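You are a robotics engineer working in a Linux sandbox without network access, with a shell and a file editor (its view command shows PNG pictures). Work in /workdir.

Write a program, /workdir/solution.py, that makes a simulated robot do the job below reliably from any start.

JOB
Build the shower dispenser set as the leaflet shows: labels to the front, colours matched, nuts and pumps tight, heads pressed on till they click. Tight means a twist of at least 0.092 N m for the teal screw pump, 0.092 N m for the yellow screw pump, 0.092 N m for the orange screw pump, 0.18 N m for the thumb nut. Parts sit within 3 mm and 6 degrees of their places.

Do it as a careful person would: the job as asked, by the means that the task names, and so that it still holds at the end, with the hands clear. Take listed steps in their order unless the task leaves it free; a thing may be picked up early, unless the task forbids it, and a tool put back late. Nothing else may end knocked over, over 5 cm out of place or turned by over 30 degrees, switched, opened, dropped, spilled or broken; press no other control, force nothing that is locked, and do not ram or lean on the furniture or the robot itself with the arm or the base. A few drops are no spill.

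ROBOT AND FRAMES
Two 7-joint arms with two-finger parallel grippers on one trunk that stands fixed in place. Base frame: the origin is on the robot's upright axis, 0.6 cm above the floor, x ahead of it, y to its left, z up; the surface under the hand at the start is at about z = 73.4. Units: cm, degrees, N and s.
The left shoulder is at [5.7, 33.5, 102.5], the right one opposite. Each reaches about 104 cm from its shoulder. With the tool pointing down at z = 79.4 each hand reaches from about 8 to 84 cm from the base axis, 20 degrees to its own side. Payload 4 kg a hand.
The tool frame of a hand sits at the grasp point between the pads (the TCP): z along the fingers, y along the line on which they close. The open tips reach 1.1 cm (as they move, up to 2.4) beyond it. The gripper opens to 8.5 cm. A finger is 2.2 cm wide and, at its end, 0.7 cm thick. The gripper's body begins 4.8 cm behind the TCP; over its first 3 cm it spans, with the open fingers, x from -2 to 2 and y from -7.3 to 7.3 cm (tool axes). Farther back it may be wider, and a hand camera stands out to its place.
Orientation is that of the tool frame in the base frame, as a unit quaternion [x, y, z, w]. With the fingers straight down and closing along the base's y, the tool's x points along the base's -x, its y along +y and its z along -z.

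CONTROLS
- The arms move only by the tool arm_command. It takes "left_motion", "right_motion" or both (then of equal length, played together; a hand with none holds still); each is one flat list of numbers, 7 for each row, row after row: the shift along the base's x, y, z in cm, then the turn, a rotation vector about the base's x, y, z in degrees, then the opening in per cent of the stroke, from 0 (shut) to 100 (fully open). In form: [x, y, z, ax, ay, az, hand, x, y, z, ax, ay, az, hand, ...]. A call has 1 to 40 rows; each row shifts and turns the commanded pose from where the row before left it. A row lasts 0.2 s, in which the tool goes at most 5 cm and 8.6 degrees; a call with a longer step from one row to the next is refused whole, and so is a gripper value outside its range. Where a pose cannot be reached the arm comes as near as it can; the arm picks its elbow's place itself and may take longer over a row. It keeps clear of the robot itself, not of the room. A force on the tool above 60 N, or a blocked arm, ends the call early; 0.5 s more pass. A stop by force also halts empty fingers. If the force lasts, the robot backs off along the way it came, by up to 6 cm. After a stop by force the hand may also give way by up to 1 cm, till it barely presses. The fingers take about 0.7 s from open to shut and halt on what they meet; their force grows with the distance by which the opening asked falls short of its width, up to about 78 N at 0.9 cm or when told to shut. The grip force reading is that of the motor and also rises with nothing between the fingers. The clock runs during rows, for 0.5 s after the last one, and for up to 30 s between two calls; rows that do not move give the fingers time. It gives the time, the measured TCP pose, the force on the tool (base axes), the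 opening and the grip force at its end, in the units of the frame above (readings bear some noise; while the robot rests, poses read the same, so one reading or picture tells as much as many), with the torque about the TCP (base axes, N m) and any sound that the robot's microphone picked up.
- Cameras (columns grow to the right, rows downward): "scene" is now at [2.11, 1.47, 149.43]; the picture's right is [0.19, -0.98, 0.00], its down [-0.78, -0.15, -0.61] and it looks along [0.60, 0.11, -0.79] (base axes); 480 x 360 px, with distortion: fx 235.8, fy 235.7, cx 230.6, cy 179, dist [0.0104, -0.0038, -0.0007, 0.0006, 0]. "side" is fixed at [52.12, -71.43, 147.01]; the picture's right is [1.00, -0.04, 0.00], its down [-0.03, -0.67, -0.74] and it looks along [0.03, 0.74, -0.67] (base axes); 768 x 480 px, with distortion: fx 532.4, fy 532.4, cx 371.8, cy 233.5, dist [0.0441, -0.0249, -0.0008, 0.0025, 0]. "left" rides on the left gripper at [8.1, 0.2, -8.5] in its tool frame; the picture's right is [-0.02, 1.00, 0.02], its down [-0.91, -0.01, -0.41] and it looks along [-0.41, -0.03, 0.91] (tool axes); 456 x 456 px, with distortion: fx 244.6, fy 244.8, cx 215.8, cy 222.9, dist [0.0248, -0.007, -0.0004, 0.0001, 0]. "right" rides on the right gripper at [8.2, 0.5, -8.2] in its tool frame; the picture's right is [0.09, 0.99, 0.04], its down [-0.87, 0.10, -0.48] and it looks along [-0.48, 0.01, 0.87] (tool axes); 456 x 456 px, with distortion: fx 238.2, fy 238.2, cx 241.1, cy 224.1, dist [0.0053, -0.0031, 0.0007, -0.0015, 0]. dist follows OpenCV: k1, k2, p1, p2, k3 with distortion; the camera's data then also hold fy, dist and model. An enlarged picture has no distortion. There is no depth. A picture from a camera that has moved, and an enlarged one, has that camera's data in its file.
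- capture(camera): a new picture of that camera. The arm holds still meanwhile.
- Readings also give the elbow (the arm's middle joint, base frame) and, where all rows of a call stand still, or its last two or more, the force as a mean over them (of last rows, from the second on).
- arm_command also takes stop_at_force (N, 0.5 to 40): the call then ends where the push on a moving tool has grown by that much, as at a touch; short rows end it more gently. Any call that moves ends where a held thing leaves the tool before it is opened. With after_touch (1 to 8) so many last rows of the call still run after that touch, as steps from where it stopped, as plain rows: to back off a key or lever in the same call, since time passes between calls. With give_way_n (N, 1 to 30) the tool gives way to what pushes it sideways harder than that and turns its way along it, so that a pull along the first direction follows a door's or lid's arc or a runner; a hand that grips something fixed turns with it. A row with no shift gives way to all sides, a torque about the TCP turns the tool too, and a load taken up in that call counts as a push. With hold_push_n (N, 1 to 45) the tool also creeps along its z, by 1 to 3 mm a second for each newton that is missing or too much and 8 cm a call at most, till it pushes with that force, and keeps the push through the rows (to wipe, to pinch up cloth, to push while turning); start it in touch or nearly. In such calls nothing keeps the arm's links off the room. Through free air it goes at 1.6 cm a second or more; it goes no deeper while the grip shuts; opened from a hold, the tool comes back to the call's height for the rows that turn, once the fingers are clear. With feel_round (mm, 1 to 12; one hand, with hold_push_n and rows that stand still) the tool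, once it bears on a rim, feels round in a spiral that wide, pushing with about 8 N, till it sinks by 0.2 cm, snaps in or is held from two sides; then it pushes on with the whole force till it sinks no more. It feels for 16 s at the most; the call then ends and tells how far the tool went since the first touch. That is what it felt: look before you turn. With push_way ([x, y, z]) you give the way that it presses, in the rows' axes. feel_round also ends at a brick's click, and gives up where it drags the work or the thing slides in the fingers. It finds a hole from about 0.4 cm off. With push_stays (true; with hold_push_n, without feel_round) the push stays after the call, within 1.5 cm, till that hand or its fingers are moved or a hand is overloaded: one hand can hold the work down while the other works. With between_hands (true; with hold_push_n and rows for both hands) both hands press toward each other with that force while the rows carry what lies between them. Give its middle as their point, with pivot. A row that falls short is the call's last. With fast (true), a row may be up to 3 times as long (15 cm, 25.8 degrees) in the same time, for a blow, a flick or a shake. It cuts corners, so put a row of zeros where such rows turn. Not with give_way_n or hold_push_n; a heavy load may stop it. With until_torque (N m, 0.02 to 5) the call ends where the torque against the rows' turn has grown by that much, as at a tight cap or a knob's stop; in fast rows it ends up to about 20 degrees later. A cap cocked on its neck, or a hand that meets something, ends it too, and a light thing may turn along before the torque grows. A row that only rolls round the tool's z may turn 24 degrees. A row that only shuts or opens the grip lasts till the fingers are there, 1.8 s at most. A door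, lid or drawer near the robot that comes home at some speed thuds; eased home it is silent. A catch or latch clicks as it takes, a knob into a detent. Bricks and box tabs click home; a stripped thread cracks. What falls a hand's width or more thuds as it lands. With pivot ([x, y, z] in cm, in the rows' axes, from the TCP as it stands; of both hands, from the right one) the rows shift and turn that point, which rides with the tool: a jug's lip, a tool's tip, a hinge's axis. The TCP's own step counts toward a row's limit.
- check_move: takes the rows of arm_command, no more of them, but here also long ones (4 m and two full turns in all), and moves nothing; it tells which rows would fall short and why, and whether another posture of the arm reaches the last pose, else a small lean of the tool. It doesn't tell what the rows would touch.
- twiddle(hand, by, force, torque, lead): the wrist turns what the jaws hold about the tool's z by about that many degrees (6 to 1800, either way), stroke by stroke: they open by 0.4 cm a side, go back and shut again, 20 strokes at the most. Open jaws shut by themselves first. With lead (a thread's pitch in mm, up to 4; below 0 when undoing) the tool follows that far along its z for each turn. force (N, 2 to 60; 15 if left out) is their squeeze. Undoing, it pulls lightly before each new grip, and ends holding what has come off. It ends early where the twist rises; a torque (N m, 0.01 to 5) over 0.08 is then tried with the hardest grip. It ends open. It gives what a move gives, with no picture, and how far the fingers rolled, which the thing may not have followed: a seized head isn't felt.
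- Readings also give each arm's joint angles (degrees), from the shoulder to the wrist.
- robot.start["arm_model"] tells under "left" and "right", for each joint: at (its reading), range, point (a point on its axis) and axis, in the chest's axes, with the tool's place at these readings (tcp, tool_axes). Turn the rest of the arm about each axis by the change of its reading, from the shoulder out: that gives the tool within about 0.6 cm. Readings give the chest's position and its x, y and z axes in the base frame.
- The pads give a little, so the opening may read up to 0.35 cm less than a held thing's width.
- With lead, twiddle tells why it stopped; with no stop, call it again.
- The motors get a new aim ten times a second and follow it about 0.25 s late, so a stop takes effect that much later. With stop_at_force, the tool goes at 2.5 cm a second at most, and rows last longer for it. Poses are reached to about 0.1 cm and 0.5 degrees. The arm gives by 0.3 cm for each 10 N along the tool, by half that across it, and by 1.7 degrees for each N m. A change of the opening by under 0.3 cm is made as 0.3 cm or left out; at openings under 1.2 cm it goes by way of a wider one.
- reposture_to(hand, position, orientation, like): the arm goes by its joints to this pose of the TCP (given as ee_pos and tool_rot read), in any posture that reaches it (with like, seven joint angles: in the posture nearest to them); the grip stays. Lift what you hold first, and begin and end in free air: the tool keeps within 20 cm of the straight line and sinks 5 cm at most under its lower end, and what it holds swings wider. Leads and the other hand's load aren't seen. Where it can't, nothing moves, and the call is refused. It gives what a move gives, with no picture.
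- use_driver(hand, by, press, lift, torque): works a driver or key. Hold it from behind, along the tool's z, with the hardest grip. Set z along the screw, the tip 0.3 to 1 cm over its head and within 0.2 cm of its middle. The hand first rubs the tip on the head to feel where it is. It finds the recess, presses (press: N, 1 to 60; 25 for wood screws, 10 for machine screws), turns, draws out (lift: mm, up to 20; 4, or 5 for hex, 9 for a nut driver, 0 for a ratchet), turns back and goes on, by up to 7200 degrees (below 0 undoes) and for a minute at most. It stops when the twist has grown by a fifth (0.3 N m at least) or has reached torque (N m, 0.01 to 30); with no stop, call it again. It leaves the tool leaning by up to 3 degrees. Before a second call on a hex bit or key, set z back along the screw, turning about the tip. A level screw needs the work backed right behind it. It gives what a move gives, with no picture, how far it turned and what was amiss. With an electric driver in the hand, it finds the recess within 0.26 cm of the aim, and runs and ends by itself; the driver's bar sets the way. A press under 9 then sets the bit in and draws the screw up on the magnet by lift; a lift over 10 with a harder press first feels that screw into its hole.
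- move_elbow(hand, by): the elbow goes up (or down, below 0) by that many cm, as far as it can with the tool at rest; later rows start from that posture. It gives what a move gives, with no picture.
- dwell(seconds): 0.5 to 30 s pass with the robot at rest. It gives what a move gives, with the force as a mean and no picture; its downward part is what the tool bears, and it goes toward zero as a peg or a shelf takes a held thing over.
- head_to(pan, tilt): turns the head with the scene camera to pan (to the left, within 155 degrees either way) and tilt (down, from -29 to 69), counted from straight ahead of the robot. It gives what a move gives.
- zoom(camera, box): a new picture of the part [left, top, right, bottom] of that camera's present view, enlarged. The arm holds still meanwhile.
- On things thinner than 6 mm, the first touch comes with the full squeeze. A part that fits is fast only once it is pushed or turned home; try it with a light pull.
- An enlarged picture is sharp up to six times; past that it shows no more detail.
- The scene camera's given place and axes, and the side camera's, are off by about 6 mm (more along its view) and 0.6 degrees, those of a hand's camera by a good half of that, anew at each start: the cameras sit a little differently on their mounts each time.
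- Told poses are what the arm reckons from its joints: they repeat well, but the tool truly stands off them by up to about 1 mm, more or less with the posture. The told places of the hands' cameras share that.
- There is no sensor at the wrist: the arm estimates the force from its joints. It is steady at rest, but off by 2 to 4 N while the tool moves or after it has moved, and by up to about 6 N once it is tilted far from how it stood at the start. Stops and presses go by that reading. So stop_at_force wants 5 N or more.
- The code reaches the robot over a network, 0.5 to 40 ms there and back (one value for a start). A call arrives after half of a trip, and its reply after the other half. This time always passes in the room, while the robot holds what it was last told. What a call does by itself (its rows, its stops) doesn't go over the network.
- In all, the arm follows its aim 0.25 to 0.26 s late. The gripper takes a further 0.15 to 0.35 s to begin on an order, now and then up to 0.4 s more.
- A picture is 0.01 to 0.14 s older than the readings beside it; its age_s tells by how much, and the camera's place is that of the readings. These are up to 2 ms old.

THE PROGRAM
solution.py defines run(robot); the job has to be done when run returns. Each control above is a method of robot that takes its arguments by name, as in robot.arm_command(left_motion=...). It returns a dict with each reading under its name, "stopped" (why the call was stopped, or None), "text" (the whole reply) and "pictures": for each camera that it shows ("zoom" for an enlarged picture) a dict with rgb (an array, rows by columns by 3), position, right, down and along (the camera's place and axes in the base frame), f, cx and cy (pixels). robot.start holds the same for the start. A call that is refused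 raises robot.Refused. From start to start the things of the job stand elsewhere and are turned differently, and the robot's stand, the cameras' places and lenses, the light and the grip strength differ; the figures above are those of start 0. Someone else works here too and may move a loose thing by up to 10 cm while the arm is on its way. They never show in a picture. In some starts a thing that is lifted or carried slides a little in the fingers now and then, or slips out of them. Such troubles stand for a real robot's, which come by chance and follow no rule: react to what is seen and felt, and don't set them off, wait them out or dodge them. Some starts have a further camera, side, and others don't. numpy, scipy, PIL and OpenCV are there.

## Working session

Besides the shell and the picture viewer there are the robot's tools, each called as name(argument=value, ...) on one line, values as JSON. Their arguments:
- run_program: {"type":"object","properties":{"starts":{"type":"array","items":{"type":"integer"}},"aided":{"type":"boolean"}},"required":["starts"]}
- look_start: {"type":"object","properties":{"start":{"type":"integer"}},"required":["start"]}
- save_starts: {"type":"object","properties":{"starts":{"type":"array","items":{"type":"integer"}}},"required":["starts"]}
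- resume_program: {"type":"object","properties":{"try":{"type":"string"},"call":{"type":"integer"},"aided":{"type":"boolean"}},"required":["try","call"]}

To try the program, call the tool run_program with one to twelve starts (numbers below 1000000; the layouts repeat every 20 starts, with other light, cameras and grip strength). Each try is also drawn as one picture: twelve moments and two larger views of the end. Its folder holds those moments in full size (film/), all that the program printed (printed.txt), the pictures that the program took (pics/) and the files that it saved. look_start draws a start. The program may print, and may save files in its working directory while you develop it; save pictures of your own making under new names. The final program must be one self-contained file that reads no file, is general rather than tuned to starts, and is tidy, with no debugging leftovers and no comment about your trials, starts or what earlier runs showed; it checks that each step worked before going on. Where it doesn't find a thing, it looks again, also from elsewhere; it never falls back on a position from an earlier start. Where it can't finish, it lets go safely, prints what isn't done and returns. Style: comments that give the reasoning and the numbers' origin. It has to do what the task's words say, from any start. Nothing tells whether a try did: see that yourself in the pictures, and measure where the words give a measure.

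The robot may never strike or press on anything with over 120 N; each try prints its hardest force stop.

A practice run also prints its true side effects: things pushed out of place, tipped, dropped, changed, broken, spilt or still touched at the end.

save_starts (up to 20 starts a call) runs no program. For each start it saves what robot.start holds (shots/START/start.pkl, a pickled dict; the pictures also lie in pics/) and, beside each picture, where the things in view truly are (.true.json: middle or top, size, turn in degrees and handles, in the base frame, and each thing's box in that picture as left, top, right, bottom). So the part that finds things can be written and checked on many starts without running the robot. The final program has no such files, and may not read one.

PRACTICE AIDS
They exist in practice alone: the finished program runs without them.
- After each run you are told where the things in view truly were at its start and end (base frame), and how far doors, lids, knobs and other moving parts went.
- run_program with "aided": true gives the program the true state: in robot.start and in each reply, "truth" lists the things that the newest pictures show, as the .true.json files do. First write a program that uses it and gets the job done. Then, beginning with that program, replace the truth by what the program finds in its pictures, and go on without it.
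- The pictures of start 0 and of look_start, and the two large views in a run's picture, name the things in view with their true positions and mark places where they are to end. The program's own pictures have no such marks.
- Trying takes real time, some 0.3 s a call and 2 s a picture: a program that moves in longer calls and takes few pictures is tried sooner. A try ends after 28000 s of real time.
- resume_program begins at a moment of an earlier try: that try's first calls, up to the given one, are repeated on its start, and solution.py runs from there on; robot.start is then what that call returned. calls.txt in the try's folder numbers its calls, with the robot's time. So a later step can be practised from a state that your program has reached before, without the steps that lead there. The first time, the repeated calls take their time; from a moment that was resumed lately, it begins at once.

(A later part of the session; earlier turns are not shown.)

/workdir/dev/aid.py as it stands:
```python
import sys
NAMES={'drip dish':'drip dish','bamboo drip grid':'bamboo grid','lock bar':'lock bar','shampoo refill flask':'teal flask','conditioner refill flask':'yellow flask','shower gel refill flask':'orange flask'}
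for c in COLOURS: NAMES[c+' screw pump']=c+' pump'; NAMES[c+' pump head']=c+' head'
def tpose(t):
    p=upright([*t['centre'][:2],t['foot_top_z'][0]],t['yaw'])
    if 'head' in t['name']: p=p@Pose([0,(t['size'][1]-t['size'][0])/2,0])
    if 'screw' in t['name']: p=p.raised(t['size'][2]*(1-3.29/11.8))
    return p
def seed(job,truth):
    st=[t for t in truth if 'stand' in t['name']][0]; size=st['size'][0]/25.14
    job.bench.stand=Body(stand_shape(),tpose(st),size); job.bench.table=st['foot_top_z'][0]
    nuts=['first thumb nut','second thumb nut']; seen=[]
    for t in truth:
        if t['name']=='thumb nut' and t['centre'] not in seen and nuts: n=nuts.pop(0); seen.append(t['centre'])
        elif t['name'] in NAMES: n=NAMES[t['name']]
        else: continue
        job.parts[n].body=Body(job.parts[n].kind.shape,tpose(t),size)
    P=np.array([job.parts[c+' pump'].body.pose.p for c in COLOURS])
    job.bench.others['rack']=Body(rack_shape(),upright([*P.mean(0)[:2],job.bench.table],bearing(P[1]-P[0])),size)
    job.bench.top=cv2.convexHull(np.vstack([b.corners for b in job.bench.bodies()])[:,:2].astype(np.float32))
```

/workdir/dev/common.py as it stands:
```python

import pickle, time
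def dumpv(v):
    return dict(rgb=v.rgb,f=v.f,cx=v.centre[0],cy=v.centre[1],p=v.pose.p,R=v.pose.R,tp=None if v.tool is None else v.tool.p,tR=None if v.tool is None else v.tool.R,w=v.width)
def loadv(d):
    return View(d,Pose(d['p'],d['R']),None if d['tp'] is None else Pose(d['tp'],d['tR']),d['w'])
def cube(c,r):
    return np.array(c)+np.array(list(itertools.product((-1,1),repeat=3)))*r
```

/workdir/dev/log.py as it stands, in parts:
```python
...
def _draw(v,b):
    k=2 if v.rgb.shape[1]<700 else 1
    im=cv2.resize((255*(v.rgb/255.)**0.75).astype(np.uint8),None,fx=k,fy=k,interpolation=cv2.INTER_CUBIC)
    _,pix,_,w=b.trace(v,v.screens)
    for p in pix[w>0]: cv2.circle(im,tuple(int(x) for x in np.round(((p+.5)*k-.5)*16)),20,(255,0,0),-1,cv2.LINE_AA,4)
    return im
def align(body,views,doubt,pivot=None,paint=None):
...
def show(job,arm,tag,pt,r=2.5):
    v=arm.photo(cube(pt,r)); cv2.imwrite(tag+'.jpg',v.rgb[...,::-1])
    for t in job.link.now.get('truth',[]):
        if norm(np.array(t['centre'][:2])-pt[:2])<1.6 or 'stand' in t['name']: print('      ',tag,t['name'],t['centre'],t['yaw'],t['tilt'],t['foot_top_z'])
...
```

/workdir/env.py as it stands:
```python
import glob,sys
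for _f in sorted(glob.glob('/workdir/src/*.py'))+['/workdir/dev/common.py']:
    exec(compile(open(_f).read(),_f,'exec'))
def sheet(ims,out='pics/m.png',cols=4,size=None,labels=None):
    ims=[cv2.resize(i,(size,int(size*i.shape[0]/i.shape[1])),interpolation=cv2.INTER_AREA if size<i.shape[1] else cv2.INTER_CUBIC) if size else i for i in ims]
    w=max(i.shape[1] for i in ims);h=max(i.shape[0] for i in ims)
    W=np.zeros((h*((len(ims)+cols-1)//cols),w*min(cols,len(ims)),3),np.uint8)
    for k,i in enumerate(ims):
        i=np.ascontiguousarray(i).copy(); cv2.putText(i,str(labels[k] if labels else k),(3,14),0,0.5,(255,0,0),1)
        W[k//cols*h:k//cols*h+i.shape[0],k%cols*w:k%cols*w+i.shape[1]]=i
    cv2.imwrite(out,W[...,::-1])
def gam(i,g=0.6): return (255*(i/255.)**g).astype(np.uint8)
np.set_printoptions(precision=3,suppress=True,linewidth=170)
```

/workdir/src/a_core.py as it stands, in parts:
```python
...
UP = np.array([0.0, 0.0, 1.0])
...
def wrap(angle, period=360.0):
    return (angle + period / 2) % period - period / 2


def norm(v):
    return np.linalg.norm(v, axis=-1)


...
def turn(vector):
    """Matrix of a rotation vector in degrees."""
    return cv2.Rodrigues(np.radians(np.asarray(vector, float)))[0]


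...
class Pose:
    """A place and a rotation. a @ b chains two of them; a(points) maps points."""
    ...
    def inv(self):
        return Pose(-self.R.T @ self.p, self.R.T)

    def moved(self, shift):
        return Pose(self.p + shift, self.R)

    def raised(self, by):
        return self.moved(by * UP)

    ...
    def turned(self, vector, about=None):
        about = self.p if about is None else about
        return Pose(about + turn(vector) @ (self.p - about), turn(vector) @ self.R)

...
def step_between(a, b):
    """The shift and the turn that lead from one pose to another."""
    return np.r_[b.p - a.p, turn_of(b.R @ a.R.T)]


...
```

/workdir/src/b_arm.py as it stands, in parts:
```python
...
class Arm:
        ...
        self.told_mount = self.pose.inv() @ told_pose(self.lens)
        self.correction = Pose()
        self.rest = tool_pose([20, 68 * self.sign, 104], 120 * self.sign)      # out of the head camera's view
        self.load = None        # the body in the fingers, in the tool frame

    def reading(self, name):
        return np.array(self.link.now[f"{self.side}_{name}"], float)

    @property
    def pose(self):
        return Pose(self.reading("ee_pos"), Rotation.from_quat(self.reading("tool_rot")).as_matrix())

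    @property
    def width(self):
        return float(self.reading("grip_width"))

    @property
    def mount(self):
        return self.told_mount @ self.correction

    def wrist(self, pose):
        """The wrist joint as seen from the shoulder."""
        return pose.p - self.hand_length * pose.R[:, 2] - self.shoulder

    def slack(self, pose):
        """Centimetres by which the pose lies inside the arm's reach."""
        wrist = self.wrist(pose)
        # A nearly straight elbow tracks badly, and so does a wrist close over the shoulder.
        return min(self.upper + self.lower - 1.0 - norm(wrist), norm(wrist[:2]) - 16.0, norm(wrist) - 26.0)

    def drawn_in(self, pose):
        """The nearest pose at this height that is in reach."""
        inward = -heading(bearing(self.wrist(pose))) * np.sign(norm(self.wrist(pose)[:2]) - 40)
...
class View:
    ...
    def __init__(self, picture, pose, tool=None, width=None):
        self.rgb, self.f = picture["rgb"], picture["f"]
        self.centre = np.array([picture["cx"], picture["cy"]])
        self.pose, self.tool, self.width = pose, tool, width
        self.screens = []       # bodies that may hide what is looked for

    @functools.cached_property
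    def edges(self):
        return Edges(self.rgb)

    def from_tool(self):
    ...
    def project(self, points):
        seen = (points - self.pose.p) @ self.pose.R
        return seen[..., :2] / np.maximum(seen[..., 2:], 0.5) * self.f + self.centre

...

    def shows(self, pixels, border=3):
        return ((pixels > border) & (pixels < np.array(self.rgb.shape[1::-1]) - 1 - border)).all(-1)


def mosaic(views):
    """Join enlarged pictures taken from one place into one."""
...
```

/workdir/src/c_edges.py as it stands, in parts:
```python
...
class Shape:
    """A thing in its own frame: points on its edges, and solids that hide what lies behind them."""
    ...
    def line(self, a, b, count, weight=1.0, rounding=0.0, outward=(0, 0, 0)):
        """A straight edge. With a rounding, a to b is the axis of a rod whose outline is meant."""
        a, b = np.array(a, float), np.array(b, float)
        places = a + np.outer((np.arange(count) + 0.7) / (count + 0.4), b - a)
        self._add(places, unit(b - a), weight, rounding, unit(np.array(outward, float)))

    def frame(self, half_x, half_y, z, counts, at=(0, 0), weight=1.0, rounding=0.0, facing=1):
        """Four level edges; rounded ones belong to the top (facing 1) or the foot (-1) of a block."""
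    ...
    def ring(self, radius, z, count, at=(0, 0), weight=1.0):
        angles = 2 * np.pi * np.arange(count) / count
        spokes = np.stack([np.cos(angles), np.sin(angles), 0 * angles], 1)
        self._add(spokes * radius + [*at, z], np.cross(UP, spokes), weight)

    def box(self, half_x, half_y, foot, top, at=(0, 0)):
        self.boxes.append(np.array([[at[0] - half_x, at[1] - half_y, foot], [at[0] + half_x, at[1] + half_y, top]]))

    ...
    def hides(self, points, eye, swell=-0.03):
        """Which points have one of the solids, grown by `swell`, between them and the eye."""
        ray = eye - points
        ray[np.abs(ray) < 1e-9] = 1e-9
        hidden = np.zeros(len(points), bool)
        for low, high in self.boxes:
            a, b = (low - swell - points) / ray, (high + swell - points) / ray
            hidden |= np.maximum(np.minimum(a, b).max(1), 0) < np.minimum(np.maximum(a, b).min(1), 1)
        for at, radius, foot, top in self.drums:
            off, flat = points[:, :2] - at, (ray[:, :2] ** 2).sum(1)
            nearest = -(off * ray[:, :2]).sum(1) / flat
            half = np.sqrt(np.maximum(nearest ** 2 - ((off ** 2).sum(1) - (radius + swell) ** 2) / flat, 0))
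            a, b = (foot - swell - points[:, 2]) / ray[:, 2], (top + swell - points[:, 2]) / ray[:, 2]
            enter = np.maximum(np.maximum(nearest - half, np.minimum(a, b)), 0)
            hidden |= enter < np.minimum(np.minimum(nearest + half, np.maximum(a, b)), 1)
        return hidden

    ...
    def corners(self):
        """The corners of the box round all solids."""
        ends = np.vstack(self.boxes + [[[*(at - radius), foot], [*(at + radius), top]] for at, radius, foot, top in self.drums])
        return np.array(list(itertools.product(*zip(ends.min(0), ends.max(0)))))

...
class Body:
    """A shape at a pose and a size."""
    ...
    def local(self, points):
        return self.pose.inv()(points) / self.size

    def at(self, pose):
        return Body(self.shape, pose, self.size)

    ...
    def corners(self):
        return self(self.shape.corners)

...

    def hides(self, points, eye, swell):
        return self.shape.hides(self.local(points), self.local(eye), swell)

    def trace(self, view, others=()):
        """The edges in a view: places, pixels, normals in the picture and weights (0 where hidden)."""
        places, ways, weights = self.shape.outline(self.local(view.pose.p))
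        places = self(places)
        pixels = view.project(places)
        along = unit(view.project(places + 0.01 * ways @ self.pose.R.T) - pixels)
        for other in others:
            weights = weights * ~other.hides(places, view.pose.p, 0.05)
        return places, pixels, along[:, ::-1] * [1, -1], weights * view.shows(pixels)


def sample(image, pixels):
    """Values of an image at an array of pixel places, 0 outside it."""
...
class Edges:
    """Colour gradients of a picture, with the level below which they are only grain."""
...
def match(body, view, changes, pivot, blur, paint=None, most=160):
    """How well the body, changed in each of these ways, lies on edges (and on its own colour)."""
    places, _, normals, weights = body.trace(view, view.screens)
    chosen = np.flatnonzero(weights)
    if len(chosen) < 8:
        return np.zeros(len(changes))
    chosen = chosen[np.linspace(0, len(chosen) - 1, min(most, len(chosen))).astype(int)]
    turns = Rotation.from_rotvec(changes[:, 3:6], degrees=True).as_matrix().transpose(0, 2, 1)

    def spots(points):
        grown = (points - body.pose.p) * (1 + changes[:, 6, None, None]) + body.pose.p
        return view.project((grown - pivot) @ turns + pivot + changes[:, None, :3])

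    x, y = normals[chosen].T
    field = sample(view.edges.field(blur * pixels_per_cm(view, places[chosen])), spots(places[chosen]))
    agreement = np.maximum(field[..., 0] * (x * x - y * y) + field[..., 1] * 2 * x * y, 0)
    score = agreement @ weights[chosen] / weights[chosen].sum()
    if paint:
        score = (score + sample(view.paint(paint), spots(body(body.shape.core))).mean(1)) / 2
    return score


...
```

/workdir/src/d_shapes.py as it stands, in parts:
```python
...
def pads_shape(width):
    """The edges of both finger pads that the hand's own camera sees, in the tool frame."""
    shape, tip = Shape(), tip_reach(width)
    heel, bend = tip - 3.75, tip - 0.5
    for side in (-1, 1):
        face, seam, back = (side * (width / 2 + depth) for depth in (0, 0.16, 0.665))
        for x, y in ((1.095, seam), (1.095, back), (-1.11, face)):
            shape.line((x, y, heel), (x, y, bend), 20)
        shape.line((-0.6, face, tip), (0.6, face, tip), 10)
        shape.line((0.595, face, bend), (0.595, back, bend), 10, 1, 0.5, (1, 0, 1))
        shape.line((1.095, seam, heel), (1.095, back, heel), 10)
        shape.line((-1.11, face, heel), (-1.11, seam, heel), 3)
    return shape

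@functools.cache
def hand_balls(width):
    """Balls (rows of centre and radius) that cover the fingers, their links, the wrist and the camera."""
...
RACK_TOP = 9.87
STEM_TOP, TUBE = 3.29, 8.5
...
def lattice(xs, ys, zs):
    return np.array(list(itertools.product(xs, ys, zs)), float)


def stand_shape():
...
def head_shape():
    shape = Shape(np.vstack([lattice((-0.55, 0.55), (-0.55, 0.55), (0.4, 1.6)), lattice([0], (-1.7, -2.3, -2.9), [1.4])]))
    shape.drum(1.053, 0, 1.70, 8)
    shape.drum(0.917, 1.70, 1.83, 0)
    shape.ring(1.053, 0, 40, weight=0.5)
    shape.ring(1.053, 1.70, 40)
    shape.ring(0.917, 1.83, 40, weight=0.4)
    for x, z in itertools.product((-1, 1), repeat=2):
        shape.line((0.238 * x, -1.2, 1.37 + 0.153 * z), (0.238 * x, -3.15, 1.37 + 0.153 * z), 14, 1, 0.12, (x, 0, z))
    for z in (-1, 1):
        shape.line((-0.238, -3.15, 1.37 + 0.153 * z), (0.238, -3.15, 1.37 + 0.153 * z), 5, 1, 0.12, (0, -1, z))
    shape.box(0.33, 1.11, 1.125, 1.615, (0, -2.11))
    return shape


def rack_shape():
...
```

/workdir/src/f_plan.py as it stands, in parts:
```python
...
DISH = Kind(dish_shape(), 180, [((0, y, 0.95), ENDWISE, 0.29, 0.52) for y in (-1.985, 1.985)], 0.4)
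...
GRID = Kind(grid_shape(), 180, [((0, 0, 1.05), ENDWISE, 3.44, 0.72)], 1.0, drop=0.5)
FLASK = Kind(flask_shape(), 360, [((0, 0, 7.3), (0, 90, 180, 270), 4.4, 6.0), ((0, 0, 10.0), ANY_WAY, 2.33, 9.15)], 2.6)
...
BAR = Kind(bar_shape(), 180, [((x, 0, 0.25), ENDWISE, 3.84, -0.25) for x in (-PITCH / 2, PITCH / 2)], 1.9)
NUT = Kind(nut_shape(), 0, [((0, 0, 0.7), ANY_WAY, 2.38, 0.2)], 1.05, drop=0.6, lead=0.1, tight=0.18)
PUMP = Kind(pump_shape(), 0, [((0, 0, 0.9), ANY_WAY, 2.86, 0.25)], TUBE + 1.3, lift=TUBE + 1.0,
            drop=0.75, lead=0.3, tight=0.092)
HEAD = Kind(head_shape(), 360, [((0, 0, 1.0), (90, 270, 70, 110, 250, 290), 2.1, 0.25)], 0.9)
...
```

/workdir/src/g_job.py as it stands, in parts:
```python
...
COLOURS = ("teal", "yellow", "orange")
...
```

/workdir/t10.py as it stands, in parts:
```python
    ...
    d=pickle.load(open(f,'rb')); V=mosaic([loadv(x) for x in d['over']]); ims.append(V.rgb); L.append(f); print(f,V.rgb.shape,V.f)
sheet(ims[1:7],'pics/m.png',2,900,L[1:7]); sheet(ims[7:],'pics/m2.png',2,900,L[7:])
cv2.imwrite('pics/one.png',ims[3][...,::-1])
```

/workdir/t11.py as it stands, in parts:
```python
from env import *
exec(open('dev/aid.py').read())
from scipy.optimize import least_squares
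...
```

View /workdir/pics/m.png

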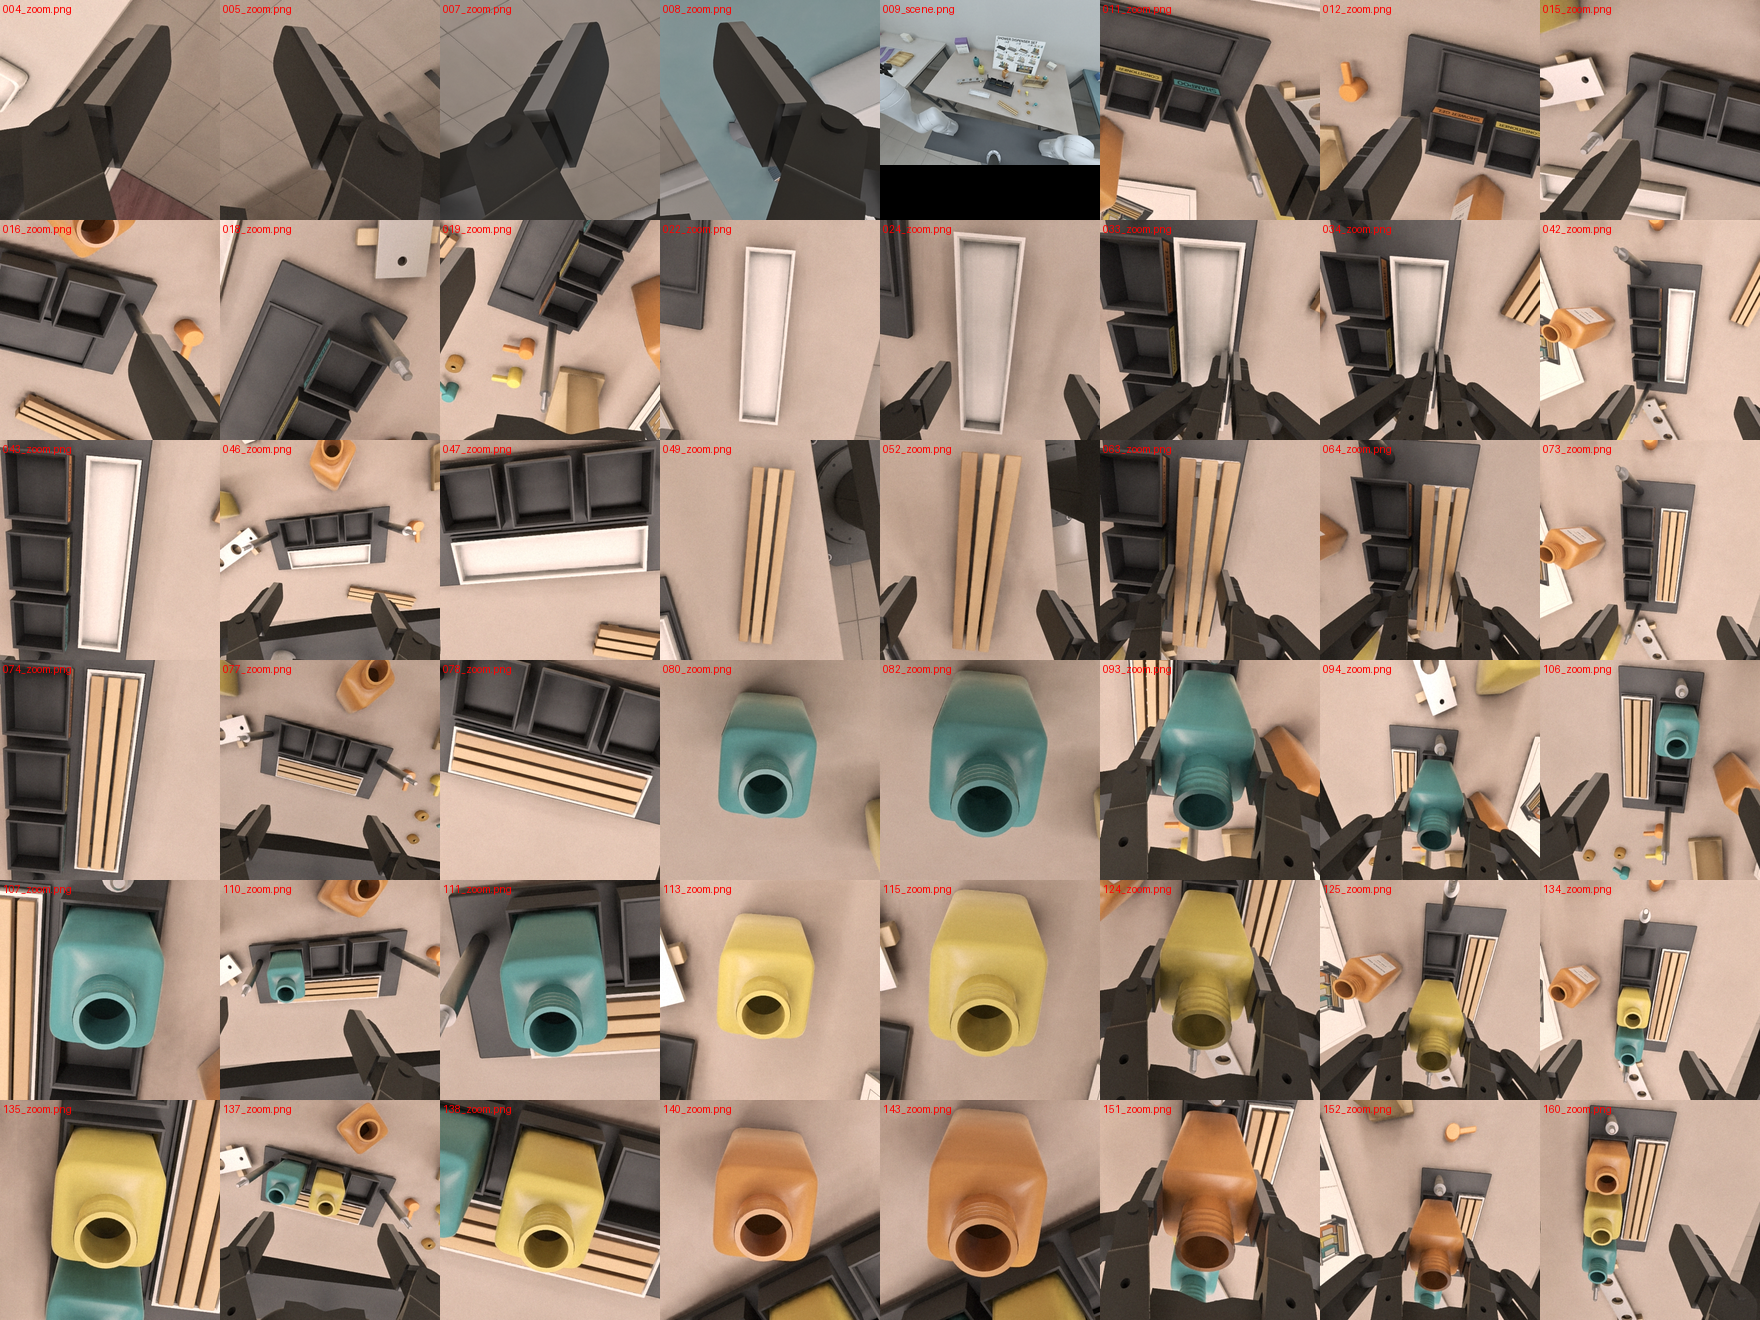

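```bash
cd /workdir && python - <<'E'
import re
s=open('src/b_arm.py').read()
s=s.replace('''        self.screens = []       # bodies that may hide what is looked for

    @functools.cached_property
    def edges(self):
        return Edges(self.rgb)
''','''        self.screens = []       # bodies that may hide what is looked for
        self.edges = Edges(self.rgb)
        self.paints = None
''')
s=s.replace('''    def shows(self, pixels, border=3):
        return ((pixels > border) & (pixels < np.array(self.rgb.shape[1::-1]) - 1 - border)).all(-1)
''','''    def shows(self, points, swell=0.05):
        """Which points lie in the picture and behind no screen."""
        pixels = self.project(points)
        shown = ((pixels > 3) & (pixels < np.array(self.rgb.shape[1::-1]) - 4)).all(-1)
        for screen in self.screens:
            shown[shown] = ~screen.hides(points[shown], self.pose.p, swell)
        return shown
''')
open('src/b_arm.py','w').write(s)
s=open('src/c_edges.py').read()
s=s.replace("def trace(self, view, others=()):","def trace(self, view):")
s=s.replace('''        for other in others:
            weights = weights * ~other.hides(places, view.pose.p, 0.05)
        return places, pixels, along[:, ::-1] * [1, -1], weights * view.shows(pixels)''','''        weights[weights > 0] *= view.shows(places[weights > 0])
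        return places, pixels, along[:, ::-1] * [1, -1], weights''')
s=s.replace(".trace(view, view.screens)",".trace(view)").replace("view.paint(paint)","view.paints[paint]")
s=s.replace('''    def hides(self, points, eye, swell):
        return self.shape.hides(self.local(points), self.local(eye), swell)
''','''    @property
    def middle(self):
        return self(self.shape.core.mean(0))

    @property
    def foot(self):
        """The height of its lowest point."""
        edges = self.shape.samples
        level = norm((edges[:, 3:6] @ self.pose.R.T)[:, :2])
        return (self(edges[:, :3])[:, 2] - self.size * abs(edges[:, 9]) * level).min()

    def put_on(self, z):
        return self.at(self.pose.raised(z - self.foot))

    def hides(self, points, eye, swell):
        return self.shape.hides(self.local(points), self.local(eye), swell)
''')
s=s.replace('''        hidden = np.zeros(len(points), bool)
        for low, high in self.boxes:
            a, b = (low - swell - points) / ray, (high + swell - points) / ray
            hidden |= np.maximum(np.minimum(a, b).max(1), 0) < np.minimum(np.maximum(a, b).min(1), 1)
''','''        hidden = np.zeros(len(points), bool)

        def crosses(low, high):
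            a, b = (low - swell - points) / ray, (high + swell - points) / ray
            return np.maximum(np.minimum(a, b).max(1), 0) < np.minimum(np.maximum(a, b).min(1), 1)

        if not (self.boxes or self.drums) or not crosses(*self.corners[[0, -1]]).any():
            return hidden
        for low, high in self.boxes:
            hidden |= crosses(low, high)
''')
open('src/c_edges.py','w').write(s)
s=open('dev/log.py').read().replace("b.trace(v,v.screens)","b.trace(v)"); open('dev/log.py','w').write(s)
s=open('src/d_shapes.py').read()
s=s.replace("    return shape\n\n@functools","    return shape\n\n\n@functools")
s=s.replace('''    shape.ring(1.053, 1.70, 40)
    shape.ring(0.917, 1.83, 40, weight=0.4)''','''    shape.ring(1.053, 1.70, 40, weight=0.5)
    shape.ring(0.917, 1.83, 40)''')
s+='''

def leaflet_shape():
    """The board lies in the x-y plane, its lower edge along x."""
    shape = Shape(np.vstack([lattice((-17, -2, 18), (2, 5, 8), [0]), lattice((-13.5, -4.5, 4.5), [23.5], [0])]))
    shape.frame(19.72, 14.1, 0, (40, 30), (0, 14.1))
    shape.frame(6.8, 3.15, 0, (24, 12), (9.5, 4.3))        # the dark view from above
    shape.box(19.72, 14.1, -4, 0, (0, 14.1))
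    return shape


def carton_shape():
    """The carton of refill pouches; only its front is white."""
    shape = Shape(lattice((-4, 0, 4), (1, 3), (5, 10, 15)))
    for z in (0, 17):
        shape.frame(6.65, 4.2, z, (14, 10))
    for x, y in itertools.product((-6.65, 6.65), (-4.2, 4.2)):
        shape.line((x, y, 0), (x, y, 17), 16)
    shape.box(6.65, 4.2, 0, 17)
    return shape
'''
open('src/d_shapes.py','w').write(s)
E
cat > src/e_find.py <<'E'


# ---------------------------------------------------------------- finding things

TABLE_RGB = np.array([0.76, 0.72, 0.61])
# Lowest and highest hue, saturation and value, once the picture is scaled to give the table that colour.
PAINTS = {
    "teal": ((140, 0.24, 0.2), (215, 2, 2)),
    "yellow": ((44, 0.36, 0.35), (85, 2, 2)),
    "orange": ((5, 0.47, 0.4), (42, 2, 2)),
    "brass": ((25, 0.42, 0.25), (60, 2, 0.8)),
    "wood": ((28, 0.29, 0.45), (56, 0.57, 2)),
    "purple": ((235, 0.15, 0.1), (335, 2, 2)),
    "black": ((-99, -1, 0.08), (999, 0.3, 0.46)),
    "grey": ((-99, -1, 0.5), (999, 0.15, 2)),
    "white": ((-99, -1, 0.68), (999, 0.15, 2)),
}
PAINT_BLEND = np.array([12, 0.06, 0.12])    # the widths over which a paint fades out at those limits


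class Paints(dict):
    """For each paint, a map of how much each pixel looks like it (0 to 1).

    Every camera has its own colour cast, so colours are judged against that of the bare table.
    """

    def __init__(self, view, table_points):
        super().__init__()
        smooth = cv2.GaussianBlur(view.rgb.astype(np.float32), (0, 0), 1.0)
        table = np.median(sample(smooth, view.project(table_points)), 0)
        self.hsv = cv2.cvtColor((smooth * TABLE_RGB / np.maximum(table, 1)).astype(np.float32), cv2.COLOR_RGB2HSV)

    def __missing__(self, paint):
        low, high = PAINTS[paint]
        inside = np.minimum(self.hsv - low, high - self.hsv) / PAINT_BLEND
        self[paint] = np.clip(inside + 0.5, 0, 1).prod(2).astype(np.float32)
        return self[paint]


def painted(view, paint, points):
    """How much the view shows the paint at each of these points that it shows at all."""
    return sample(view.paints[paint], view.project(points))[view.shows(points)]


def guesses(body, period, paint, view, area):
    """Scores and poses of the body, at its height and lie, wherever in the area its paint shows."""
    radius = norm((body.corners - body.middle)[:, :2]).max()
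    step = np.clip(radius / 10, 0.4, 2.0)
    spots = lattice(*(np.arange(low, high, step) for low, high in area), [body.middle[2]])
    nearby = cv2.dilate(view.paints[paint], np.ones((9, 9), np.uint8), iterations=1 + int(2 * step))
    spots = spots[sample(nearby, view.project(spots)) > 0.5]
    spots = spots[view.shows(spots)]
    unscreened = copy.copy(view)
    unscreened.screens = []
    tiles = np.round(spots[:, :2] / 20) @ [1, 1000]      # within 20 cm a thing looks much the same
    for tile, yaw in itertools.product(np.unique(tiles), np.arange(0, period or 1, np.degrees(1.5 * step / radius))):
        places = spots[tiles == tile]
        pose = body.pose.turned(yaw * UP, body.middle).moved(places.mean(0) - body.middle)
        changes = np.pad(places - places.mean(0), ((0, 0), (0, 4)))
        scores = match(body.at(pose), unscreened, changes, pose.p, 0.6 * step, paint, most=80)
        for k in np.argsort(-scores)[:40]:
            yield scores[k], pose.moved(changes[k, :3])


def locate(lies, paint, view, area, doubt):
    """Look for a thing all over the area; `lies` holds a body and its period for each way that it may lie.

    Returns the likeliest body and its score: the mean of the shares of its edges and its paint that show.
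    """
    best = None, 0.0
    for body, period in lies:
        tried = []
        for score, pose in sorted(guesses(body, period, paint, view, area), key=lambda guess: -guess[0]):
            if len(tried) == 5 or score < 0.3:
                break
            if any(norm(pose.p - other.p) < 3 and norm(step_between(pose, other)[3:]) < 25 for other in tried):
                continue
            tried.append(pose)
            guess = body.at(pose)
            found, share = align(guess, [view], doubt * np.r_[1, 1, 1, 1, 1, bool(period), 1], guess.middle, paint)
            score = (share + painted(view, paint, found(found.shape.core)).sum() / len(found.shape.core)) / 2
            if share > 0.25 and score > best[1]:
                best = found, score
    return best
E
cat > t12.py <<'E'
from env import *
exec(open('dev/aid.py').read())
import sys
AREA=((20,105),(-55,80))
def draw(v,bodies):
    im=v.rgb.copy(); v=copy.copy(v)
    for b in bodies:
        v.screens=[o for o in bodies if o is not b]
        _,pix,_,w=b.trace(v)
        for p in pix[w>0]: cv2.circle(im,tuple(int(x) for x in np.round(p*16)),12,(255,0,0),-1,cv2.LINE_AA,4)
    return im
ims=[]
for f in sorted(glob.glob(sys.argv[1])):
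    d=pickle.load(open(f,'rb')); V=mosaic([loadv(x) for x in d['over']])
    T=list({(t['name'],tuple(t['centre'])):t for t in d['truth']}.values())
    st=[t for t in T if 'stand' in t['name']][0]; size=st['size'][0]/25.14; z=st['foot_top_z'][0]
    V.paints=Paints(V,lattice(range(45,80,2),range(-25,50,2),[74]))
    t0=time.time()
    b,q=locate([(Body(stand_shape(),Pose([0,0,74]),1.02),360)],'black',V,AREA,[1.5,1.5,0,0,0,8,.08])
    print(f,'stand %.2f'%q,step_between(tpose(st),b.pose)[[0,1,5]],'%.3f'%(b.size/size),'%.1fs'%(time.time()-t0))
    true=Body(stand_shape(),tpose(st),size)
    b,q=align(true,[V],[2.5,2.5,1.5,0,0,2,0]); V.pose=true.pose@b.pose.inv()@V.pose
    V.screens=[true]; out=[]
    def find(name,shape,period,paint,lies=[(0,0,0)],doubt=[1.2,1.2,0,0,0,12,0],up=0,sz=size):
        t0=time.time()
        b,q=locate([(Body(shape,Pose(R=turn(l)),sz).put_on(z+up),period) for l in lies],paint,V,AREA,doubt)
        if b is None: out.append(name+' NONE'); return
        V.screens=V.screens+[b]
        c=[step_between(tpose(t),b.pose) for t in T if NAMES.get(t['name'],t['name'])==name]
        e=min(c,key=lambda e:norm(e[:2])) if c else np.zeros(6)
        ey=wrap(e[5],90 if 'flask' in name else period or 1)
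        out.append('%s %.2f %.1f/%.0f%s %.0fs'%(name.split()[0][0]+name.split()[-1],q,norm(e[:2]),ey,' BAD' if norm(e[:2])>1.5 or abs(ey)>10 else '',time.time()-t0))
    find('leaflet',leaflet_shape(),360,'white',[(58.3,0,0)],[2,2,0,1,1,8,.03],sz=1)
    find('carton',carton_shape(),360,'purple',[(0,0,0),(0,90,0),(-90,0,0)],[2,2,0,0,0,12,.12],sz=1)
    for c in COLOURS: find(c+' flask',FLASK.shape,90,c)
    find('pump rack',rack_shape(),180,'wood')
    for c in COLOURS: find(c+' pump',PUMP.shape,0,c,up=size*(RACK_TOP-TUBE)+.45)
    find('bamboo grid',GRID.shape,180,'wood')
    find('lock bar',BAR.shape,180,'grey',up=1.4,doubt=[1.2,1.2,.3,3,3,8,0])
    find('drip dish',DISH.shape,180,'white')
    for c in COLOURS: find(c+' head',HEAD.shape,360,c)
    for c in range(2): find('thumb nut',NUT.shape,0,'brass')
    print('   ',' | '.join(out)); ims.append(draw(V,V.screens))
sheet(ims[:4],'pics/m.png',2,1000); sheet(ims[4:10],'pics/m2.png',2,1000)
E
python t12.py 'runs/008*/cap.pkl'
```

```text
runs/008_start0/cap.pkl stand 0.82 [-0.358  0.768  0.227] 0.999 6.1s
    lleaflet 0.80 0.0/0 4s | ccarton 0.53 0.0/0 1s | tflask 0.81 0.2/0 1s | yflask 0.69 0.1/1 1s | oflask 0.66 0.1/1 0s | prack 0.86 0.0/0 1s | tpump 0.84 0.2/0 0s | ypump 0.77 0.3/-0 0s | opump 0.79 0.2/0 0s | bgrid 0.92 0.3/0 1s | lbar 0.62 14.8/-55 BAD 1s | ddish 0.75 0.3/-0 1s | thead 0.82 0.2/-5 0s | yhead 0.84 0.2/3 0s | ohead 0.85 0.2/0 0s | tnut 0.84 0.1/0 0s | tnut 0.84 0.1/0 0s
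runs/008_start1/cap.pkl stand 0.80 [-0.282  0.416 -0.16 ] 0.995 4.5s
    lleaflet 0.89 0.0/0 4s | ccarton 0.72 0.0/0 2s | tflask 0.67 0.2/3 0s | yflask 0.82 0.1/-0 0s | oflask 0.71 0.2/2 0s | prack 0.77 0.2/-0 1s | tpump 0.83 0.3/-0 0s | ypump 0.77 0.2/0 0s | opump 0.83 0.2/-0 0s | bgrid 0.90 0.2/0 1s | lbar 0.81 0.1/-0 1s | ddish 0.87 0.0/-0 1s | thead 0.88 0.2/-0 1s | yhead 0.77 0.2/1 1s | ohead 0.86 0.2/0 1s | tnut 0.83 0.2/-0 0s | tnut 0.83 0.2/0 0s
runs/008_start2/cap.pkl stand 0.80 [ 0.581 -0.115 -0.505] 1.001 6.0s
    lleaflet 0.80 0.0/0 5s | ccarton 0.73 0.0/0 2s | tflask 0.66 0.2/0 1s | yflask 0.63 0.3/1 1s | oflask 0.69 0.2/-1 1s | prack 0.81 0.0/0 1s | tpump 0.85 0.2/0 0s | ypump 0.76 0.3/0 0s | opump 0.78 0.2/0 0s | bgrid 0.89 0.2/0 1s | lbar 0.84 0.1/0 1s | ddish 0.83 0.1/-0 1s | thead 0.86 0.2/1 1s | yhead 0.79 0.1/7 1s | ohead 0.88 0.1/0 1s | tnut 0.83 0.1/0 0s | tnut 0.83 0.2/0 0s
runs/008_start3/cap.pkl stand 0.71 [ 1.093 -0.366  0.221] 1.003 6.0s
    lleaflet 0.89 0.0/0 6s | ccarton 0.70 0.0/0 2s | tflask 0.69 0.2/-0 1s | yflask 0.59 0.3/1 0s | oflask 0.75 0.4/2 1s | prack 0.67 0.2/-0 1s | tpump 0.79 0.3/0 0s | ypump 0.68 0.3/0 0s | opump 0.73 0.2/0 0s | bgrid 0.90 0.1/-0 1s | lbar 0.77 0.2/-0 1s | ddish 0.82 0.3/0 1s | thead 0.83 0.1/-1 1s | yhead 0.75 0.2/9 1s | ohead 0.83 0.1/1 1s | tnut 0.81 0.1/-0 0s | tnut 0.81 0.1/0 0s
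runs/008_start4/cap.pkl stand 0.80 [ 0.546  0.662 -0.056] 1.004 6.5s
    lleaflet 0.82 0.0/0 4s | ccarton 0.83 0.0/0 2s | tflask 0.81 0.5/-2 0s | yflask 0.68 0.4/1 0s | oflask 0.63 0.3/-1 0s | prack 0.81 0.3/1 1s | tpump 0.86 0.4/0 0s | ypump 0.81 0.4/0 0s | opump 0.79 0.3/0 0s | bgrid 0.90 0.2/1 1s | lbar 0.81 0.4/1 1s | ddish 0.80 0.3/1 1s | thead 0.87 0.4/0 1s | yhead 0.85 0.2/0 0s | ohead 0.84 0.3/1 1s | tnut 0.85 0.1/0 0s | tnut 0.83 0.3/0 0s
runs/008_start5/cap.pkl stand 0.79 [1.14  0.423 0.635] 1.019 5.5s
    lleaflet 0.84 0.0/0 4s | ccarton 0.73 0.0/0 1s | tflask 0.76 0.1/3 0s | yflask 0.75 0.3/-2 1s | oflask 0.75 0.0/2 1s | prack 0.83 0.2/-0 1s | tpump 0.86 0.2/0 0s | ypump 0.81 0.2/0 0s | opump 0.73 0.2/0 0s | bgrid 0.89 0.2/-0 1s | lbar 0.73 0.1/-1 1s | ddish 0.83 0.1/-0 1s | thead 0.86 0.2/0 1s | yhead 0.82 0.2/2 1s | ohead 0.81 0.2/6 1s | tnut 0.83 0.1/0 0s | tnut 0.83 0.2/0 0s
runs/008_start6/cap.pkl stand 0.73 [-0.759 -0.034  0.463] 0.993 5.5s
    lleaflet 0.78 0.0/0 6s | ccarton 0.65 0.0/0 2s | tflask 0.75 0.2/-3 1s | yflask 0.69 0.1/0 1s | oflask 0.80 0.2/-2 1s | prack 0.82 0.3/-0 1s | tpump 0.82 0.2/0 0s | ypump 0.82 0.1/0 0s | opump 0.80 0.1/0 0s | bgrid 0.92 0.2/-1 1s | lbar 0.78 0.1/-1 1s | ddish 0.90 0.1/0 2s | thead 0.86 0.3/-1 1s | yhead 0.83 0.1/-1 1s | ohead 0.80 0.2/5 1s | tnut 0.83 0.1/-0 0s | tnut 0.82 0.1/0 0s
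runs/008_start7/cap.pkl stand 0.76 [-1.828 -1.188  0.255] 0.980 5.5s
    lleaflet 0.86 0.0/0 5s | ccarton 0.48 0.0/0 1s | tflask 0.73 0.1/-3 1s | yflask 0.63 0.1/0 0s | oflask 0.51 0.1/1 0s | prack 0.67 0.0/0 1s | tpump 0.79 0.1/0 0s | ypump 0.80 0.1/0 0s | opump 0.80 0.1/0 0s | bgrid 0.87 0.2/-0 1s | lbar 0.83 0.2/-0 1s | ddish 0.79 0.1/-0 1s | thead 0.85 0.2/1 0s | yhead 0.80 0.1/-6 0s | ohead 0.83 0.1/1 1s | tnut 0.80 0.3/-0 0s | tnut 0.76 0.3/0 0s
runs/008_start8/cap.pkl stand 0.83 [ 0.372 -0.136 -0.455] 1.033 5.0s
    lleaflet 0.79 0.0/0 6s | ccarton 0.85 0.0/0 2s | tflask 0.72 0.0/-0 1s | yflask 0.74 0.1/-0 1s | oflask 0.61 0.1/-0 1s | prack 0.76 0.2/1 1s | tpump 0.87 0.3/-0 0s | ypump 0.82 0.3/0 0s | opump 0.82 0.2/0 0s | bgrid 0.94 0.1/1 1s | lbar 0.84 0.2/0 1s | ddish 0.96 0.2/0 2s | thead 0.87 0.3/1 1s | yhead 0.83 0.2/1 1s | ohead 0.78 0.2/1 1s | tnut 0.83 0.1/0 0s | tnut 0.83 0.2/-0 0s
runs/008_start9/cap.pkl stand 0.75 [-0.138  0.186  0.104] 1.004 5.7s
    lleaflet 0.85 0.0/0 4s | ccarton 0.72 0.0/0 2s | tflask 0.72 0.1/-3 0s | yflask 0.66 0.1/0 0s | oflask 0.70 0.2/0 0s | prack 0.82 0.1/-0 1s | tpump 0.83 0.3/0 0s | ypump 0.70 0.3/-0 0s | opump 0.74 0.3/0 0s | bgrid 0.92 0.0/0 1s | lbar 0.82 0.1/0 1s | ddish 0.82 0.1/0 1s | thead 0.86 0.2/1 1s | yhead 0.87 0.3/0 1s | ohead 0.80 0.2/2 1s | tnut 0.85 0.1/0 0s | tnut 0.81 0.2/0 0s
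```

View /workdir/pics/m2.png

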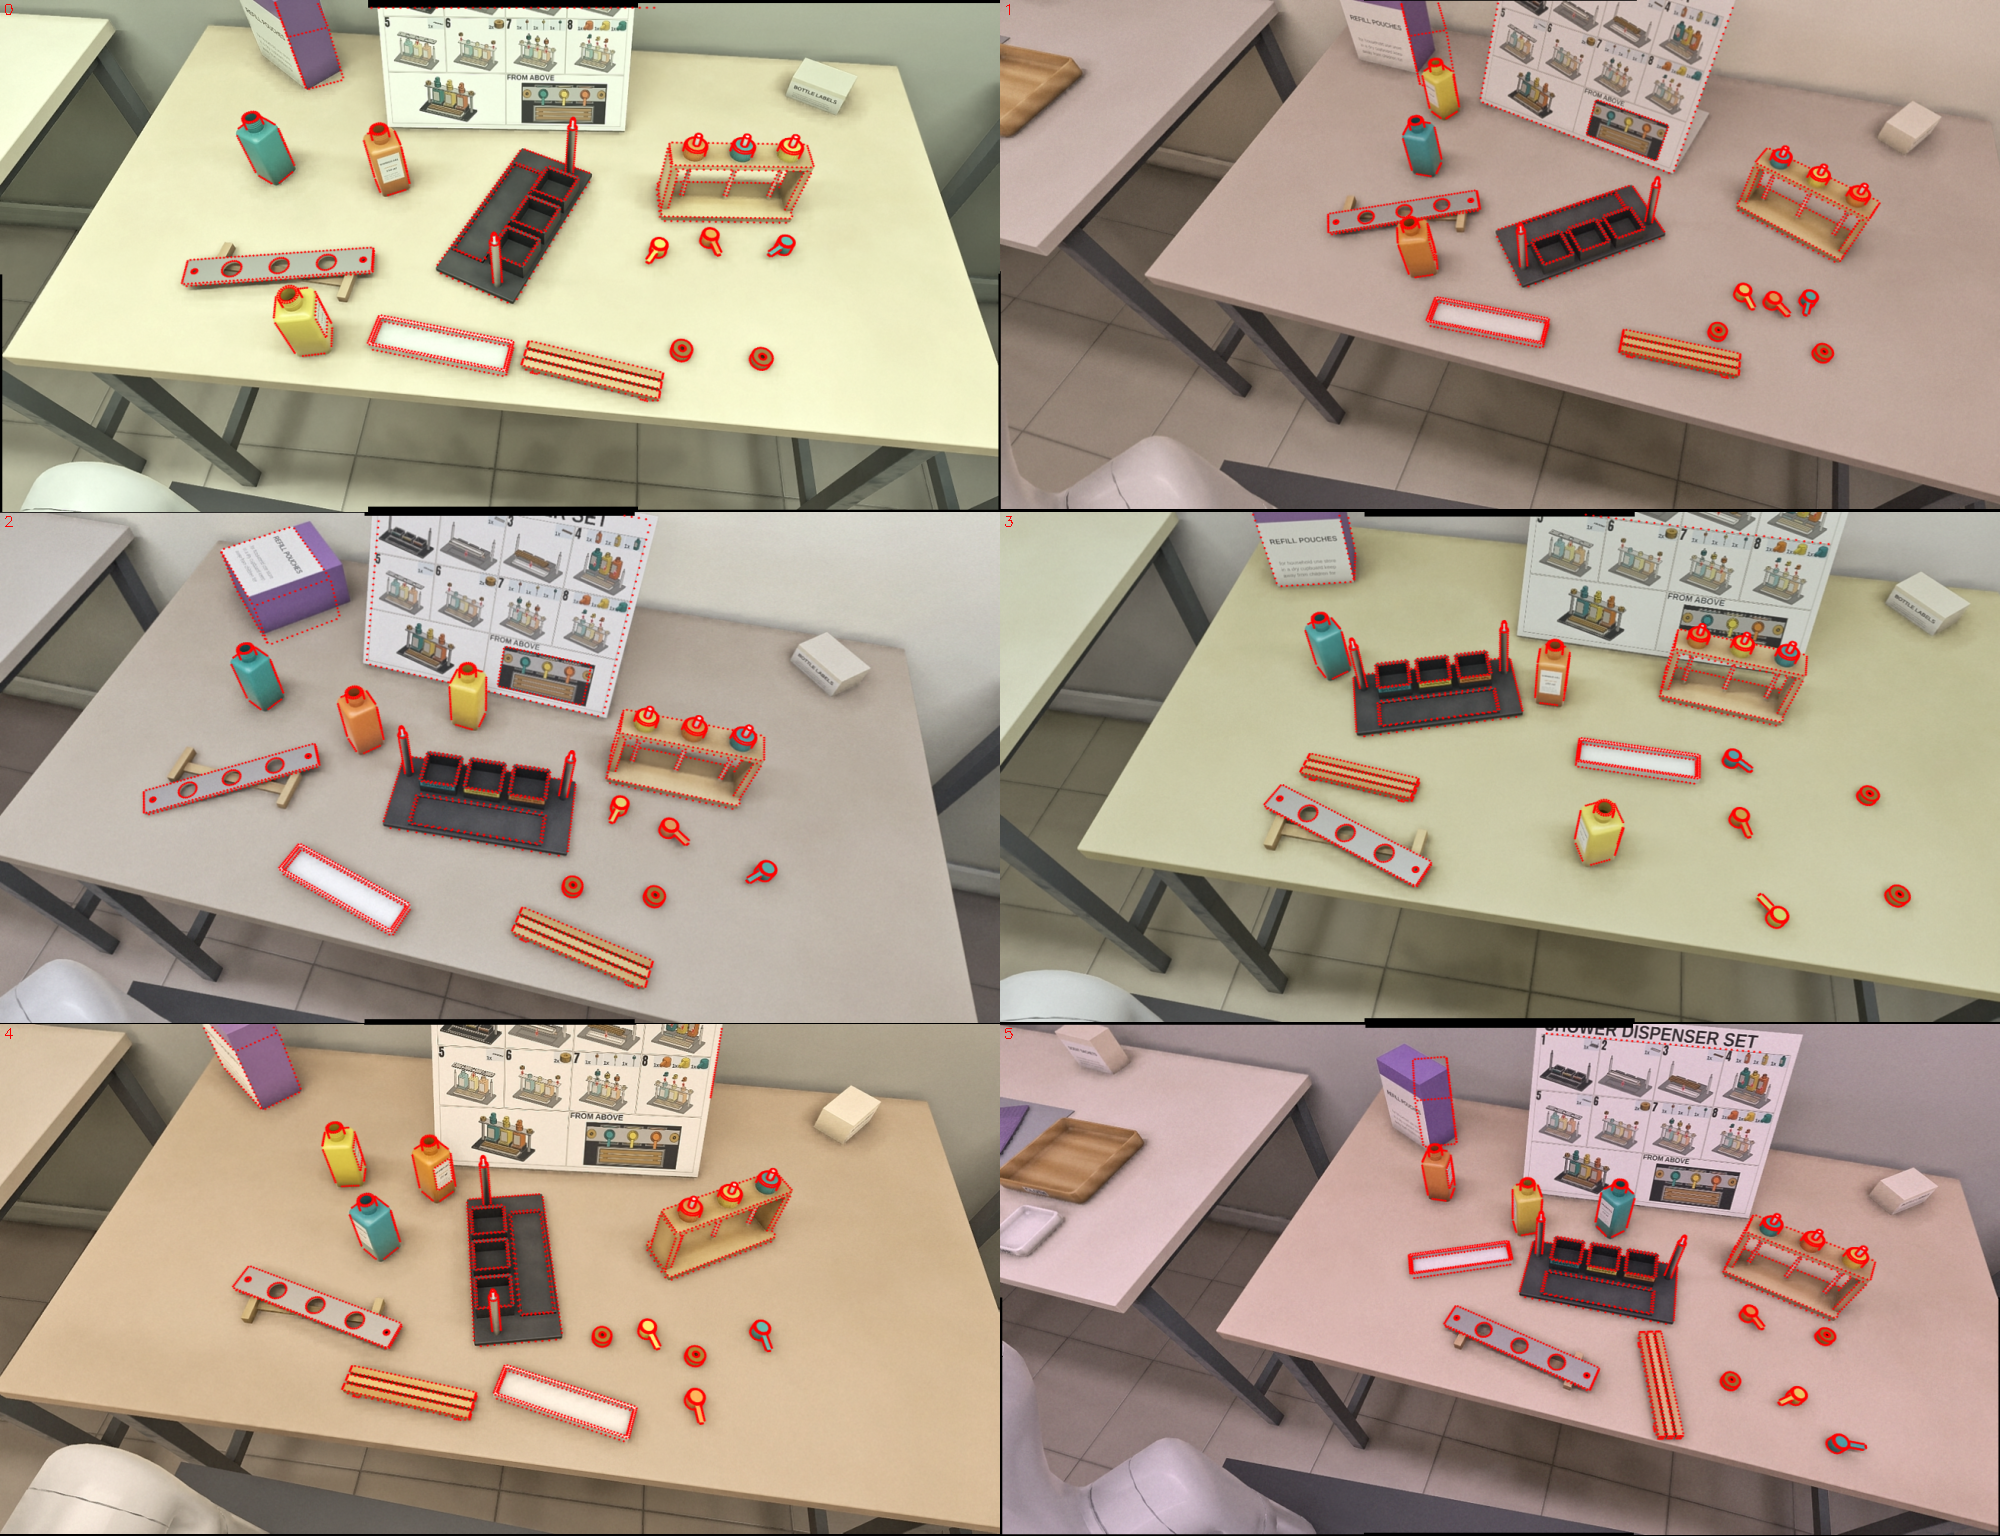

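```bash
cd /workdir && cat > t11.py <<'E'
from env import *
ims=[]
for f in sorted(glob.glob('runs/00[68]*/cap.pkl')):
    d=pickle.load(open(f,'rb')); V=mosaic([loadv(x) for x in d['over']])
    V.paints=Paints(V,lattice(range(45,80,2),range(-25,50,2),[74]))
    m=cv2.GaussianBlur(V.paints['purple'],(0,0),25); y,x=np.unravel_index(m.argmax(),m.shape)
    im=np.pad(V.rgb,((150,150),(150,150),(0,0)))
    ims.append(im[y+150-70:y+150+120,x+150-130:x+150+90])
sheet(ims,cols=4,size=440)
E
python t11.py
```

```text
(no output)
```

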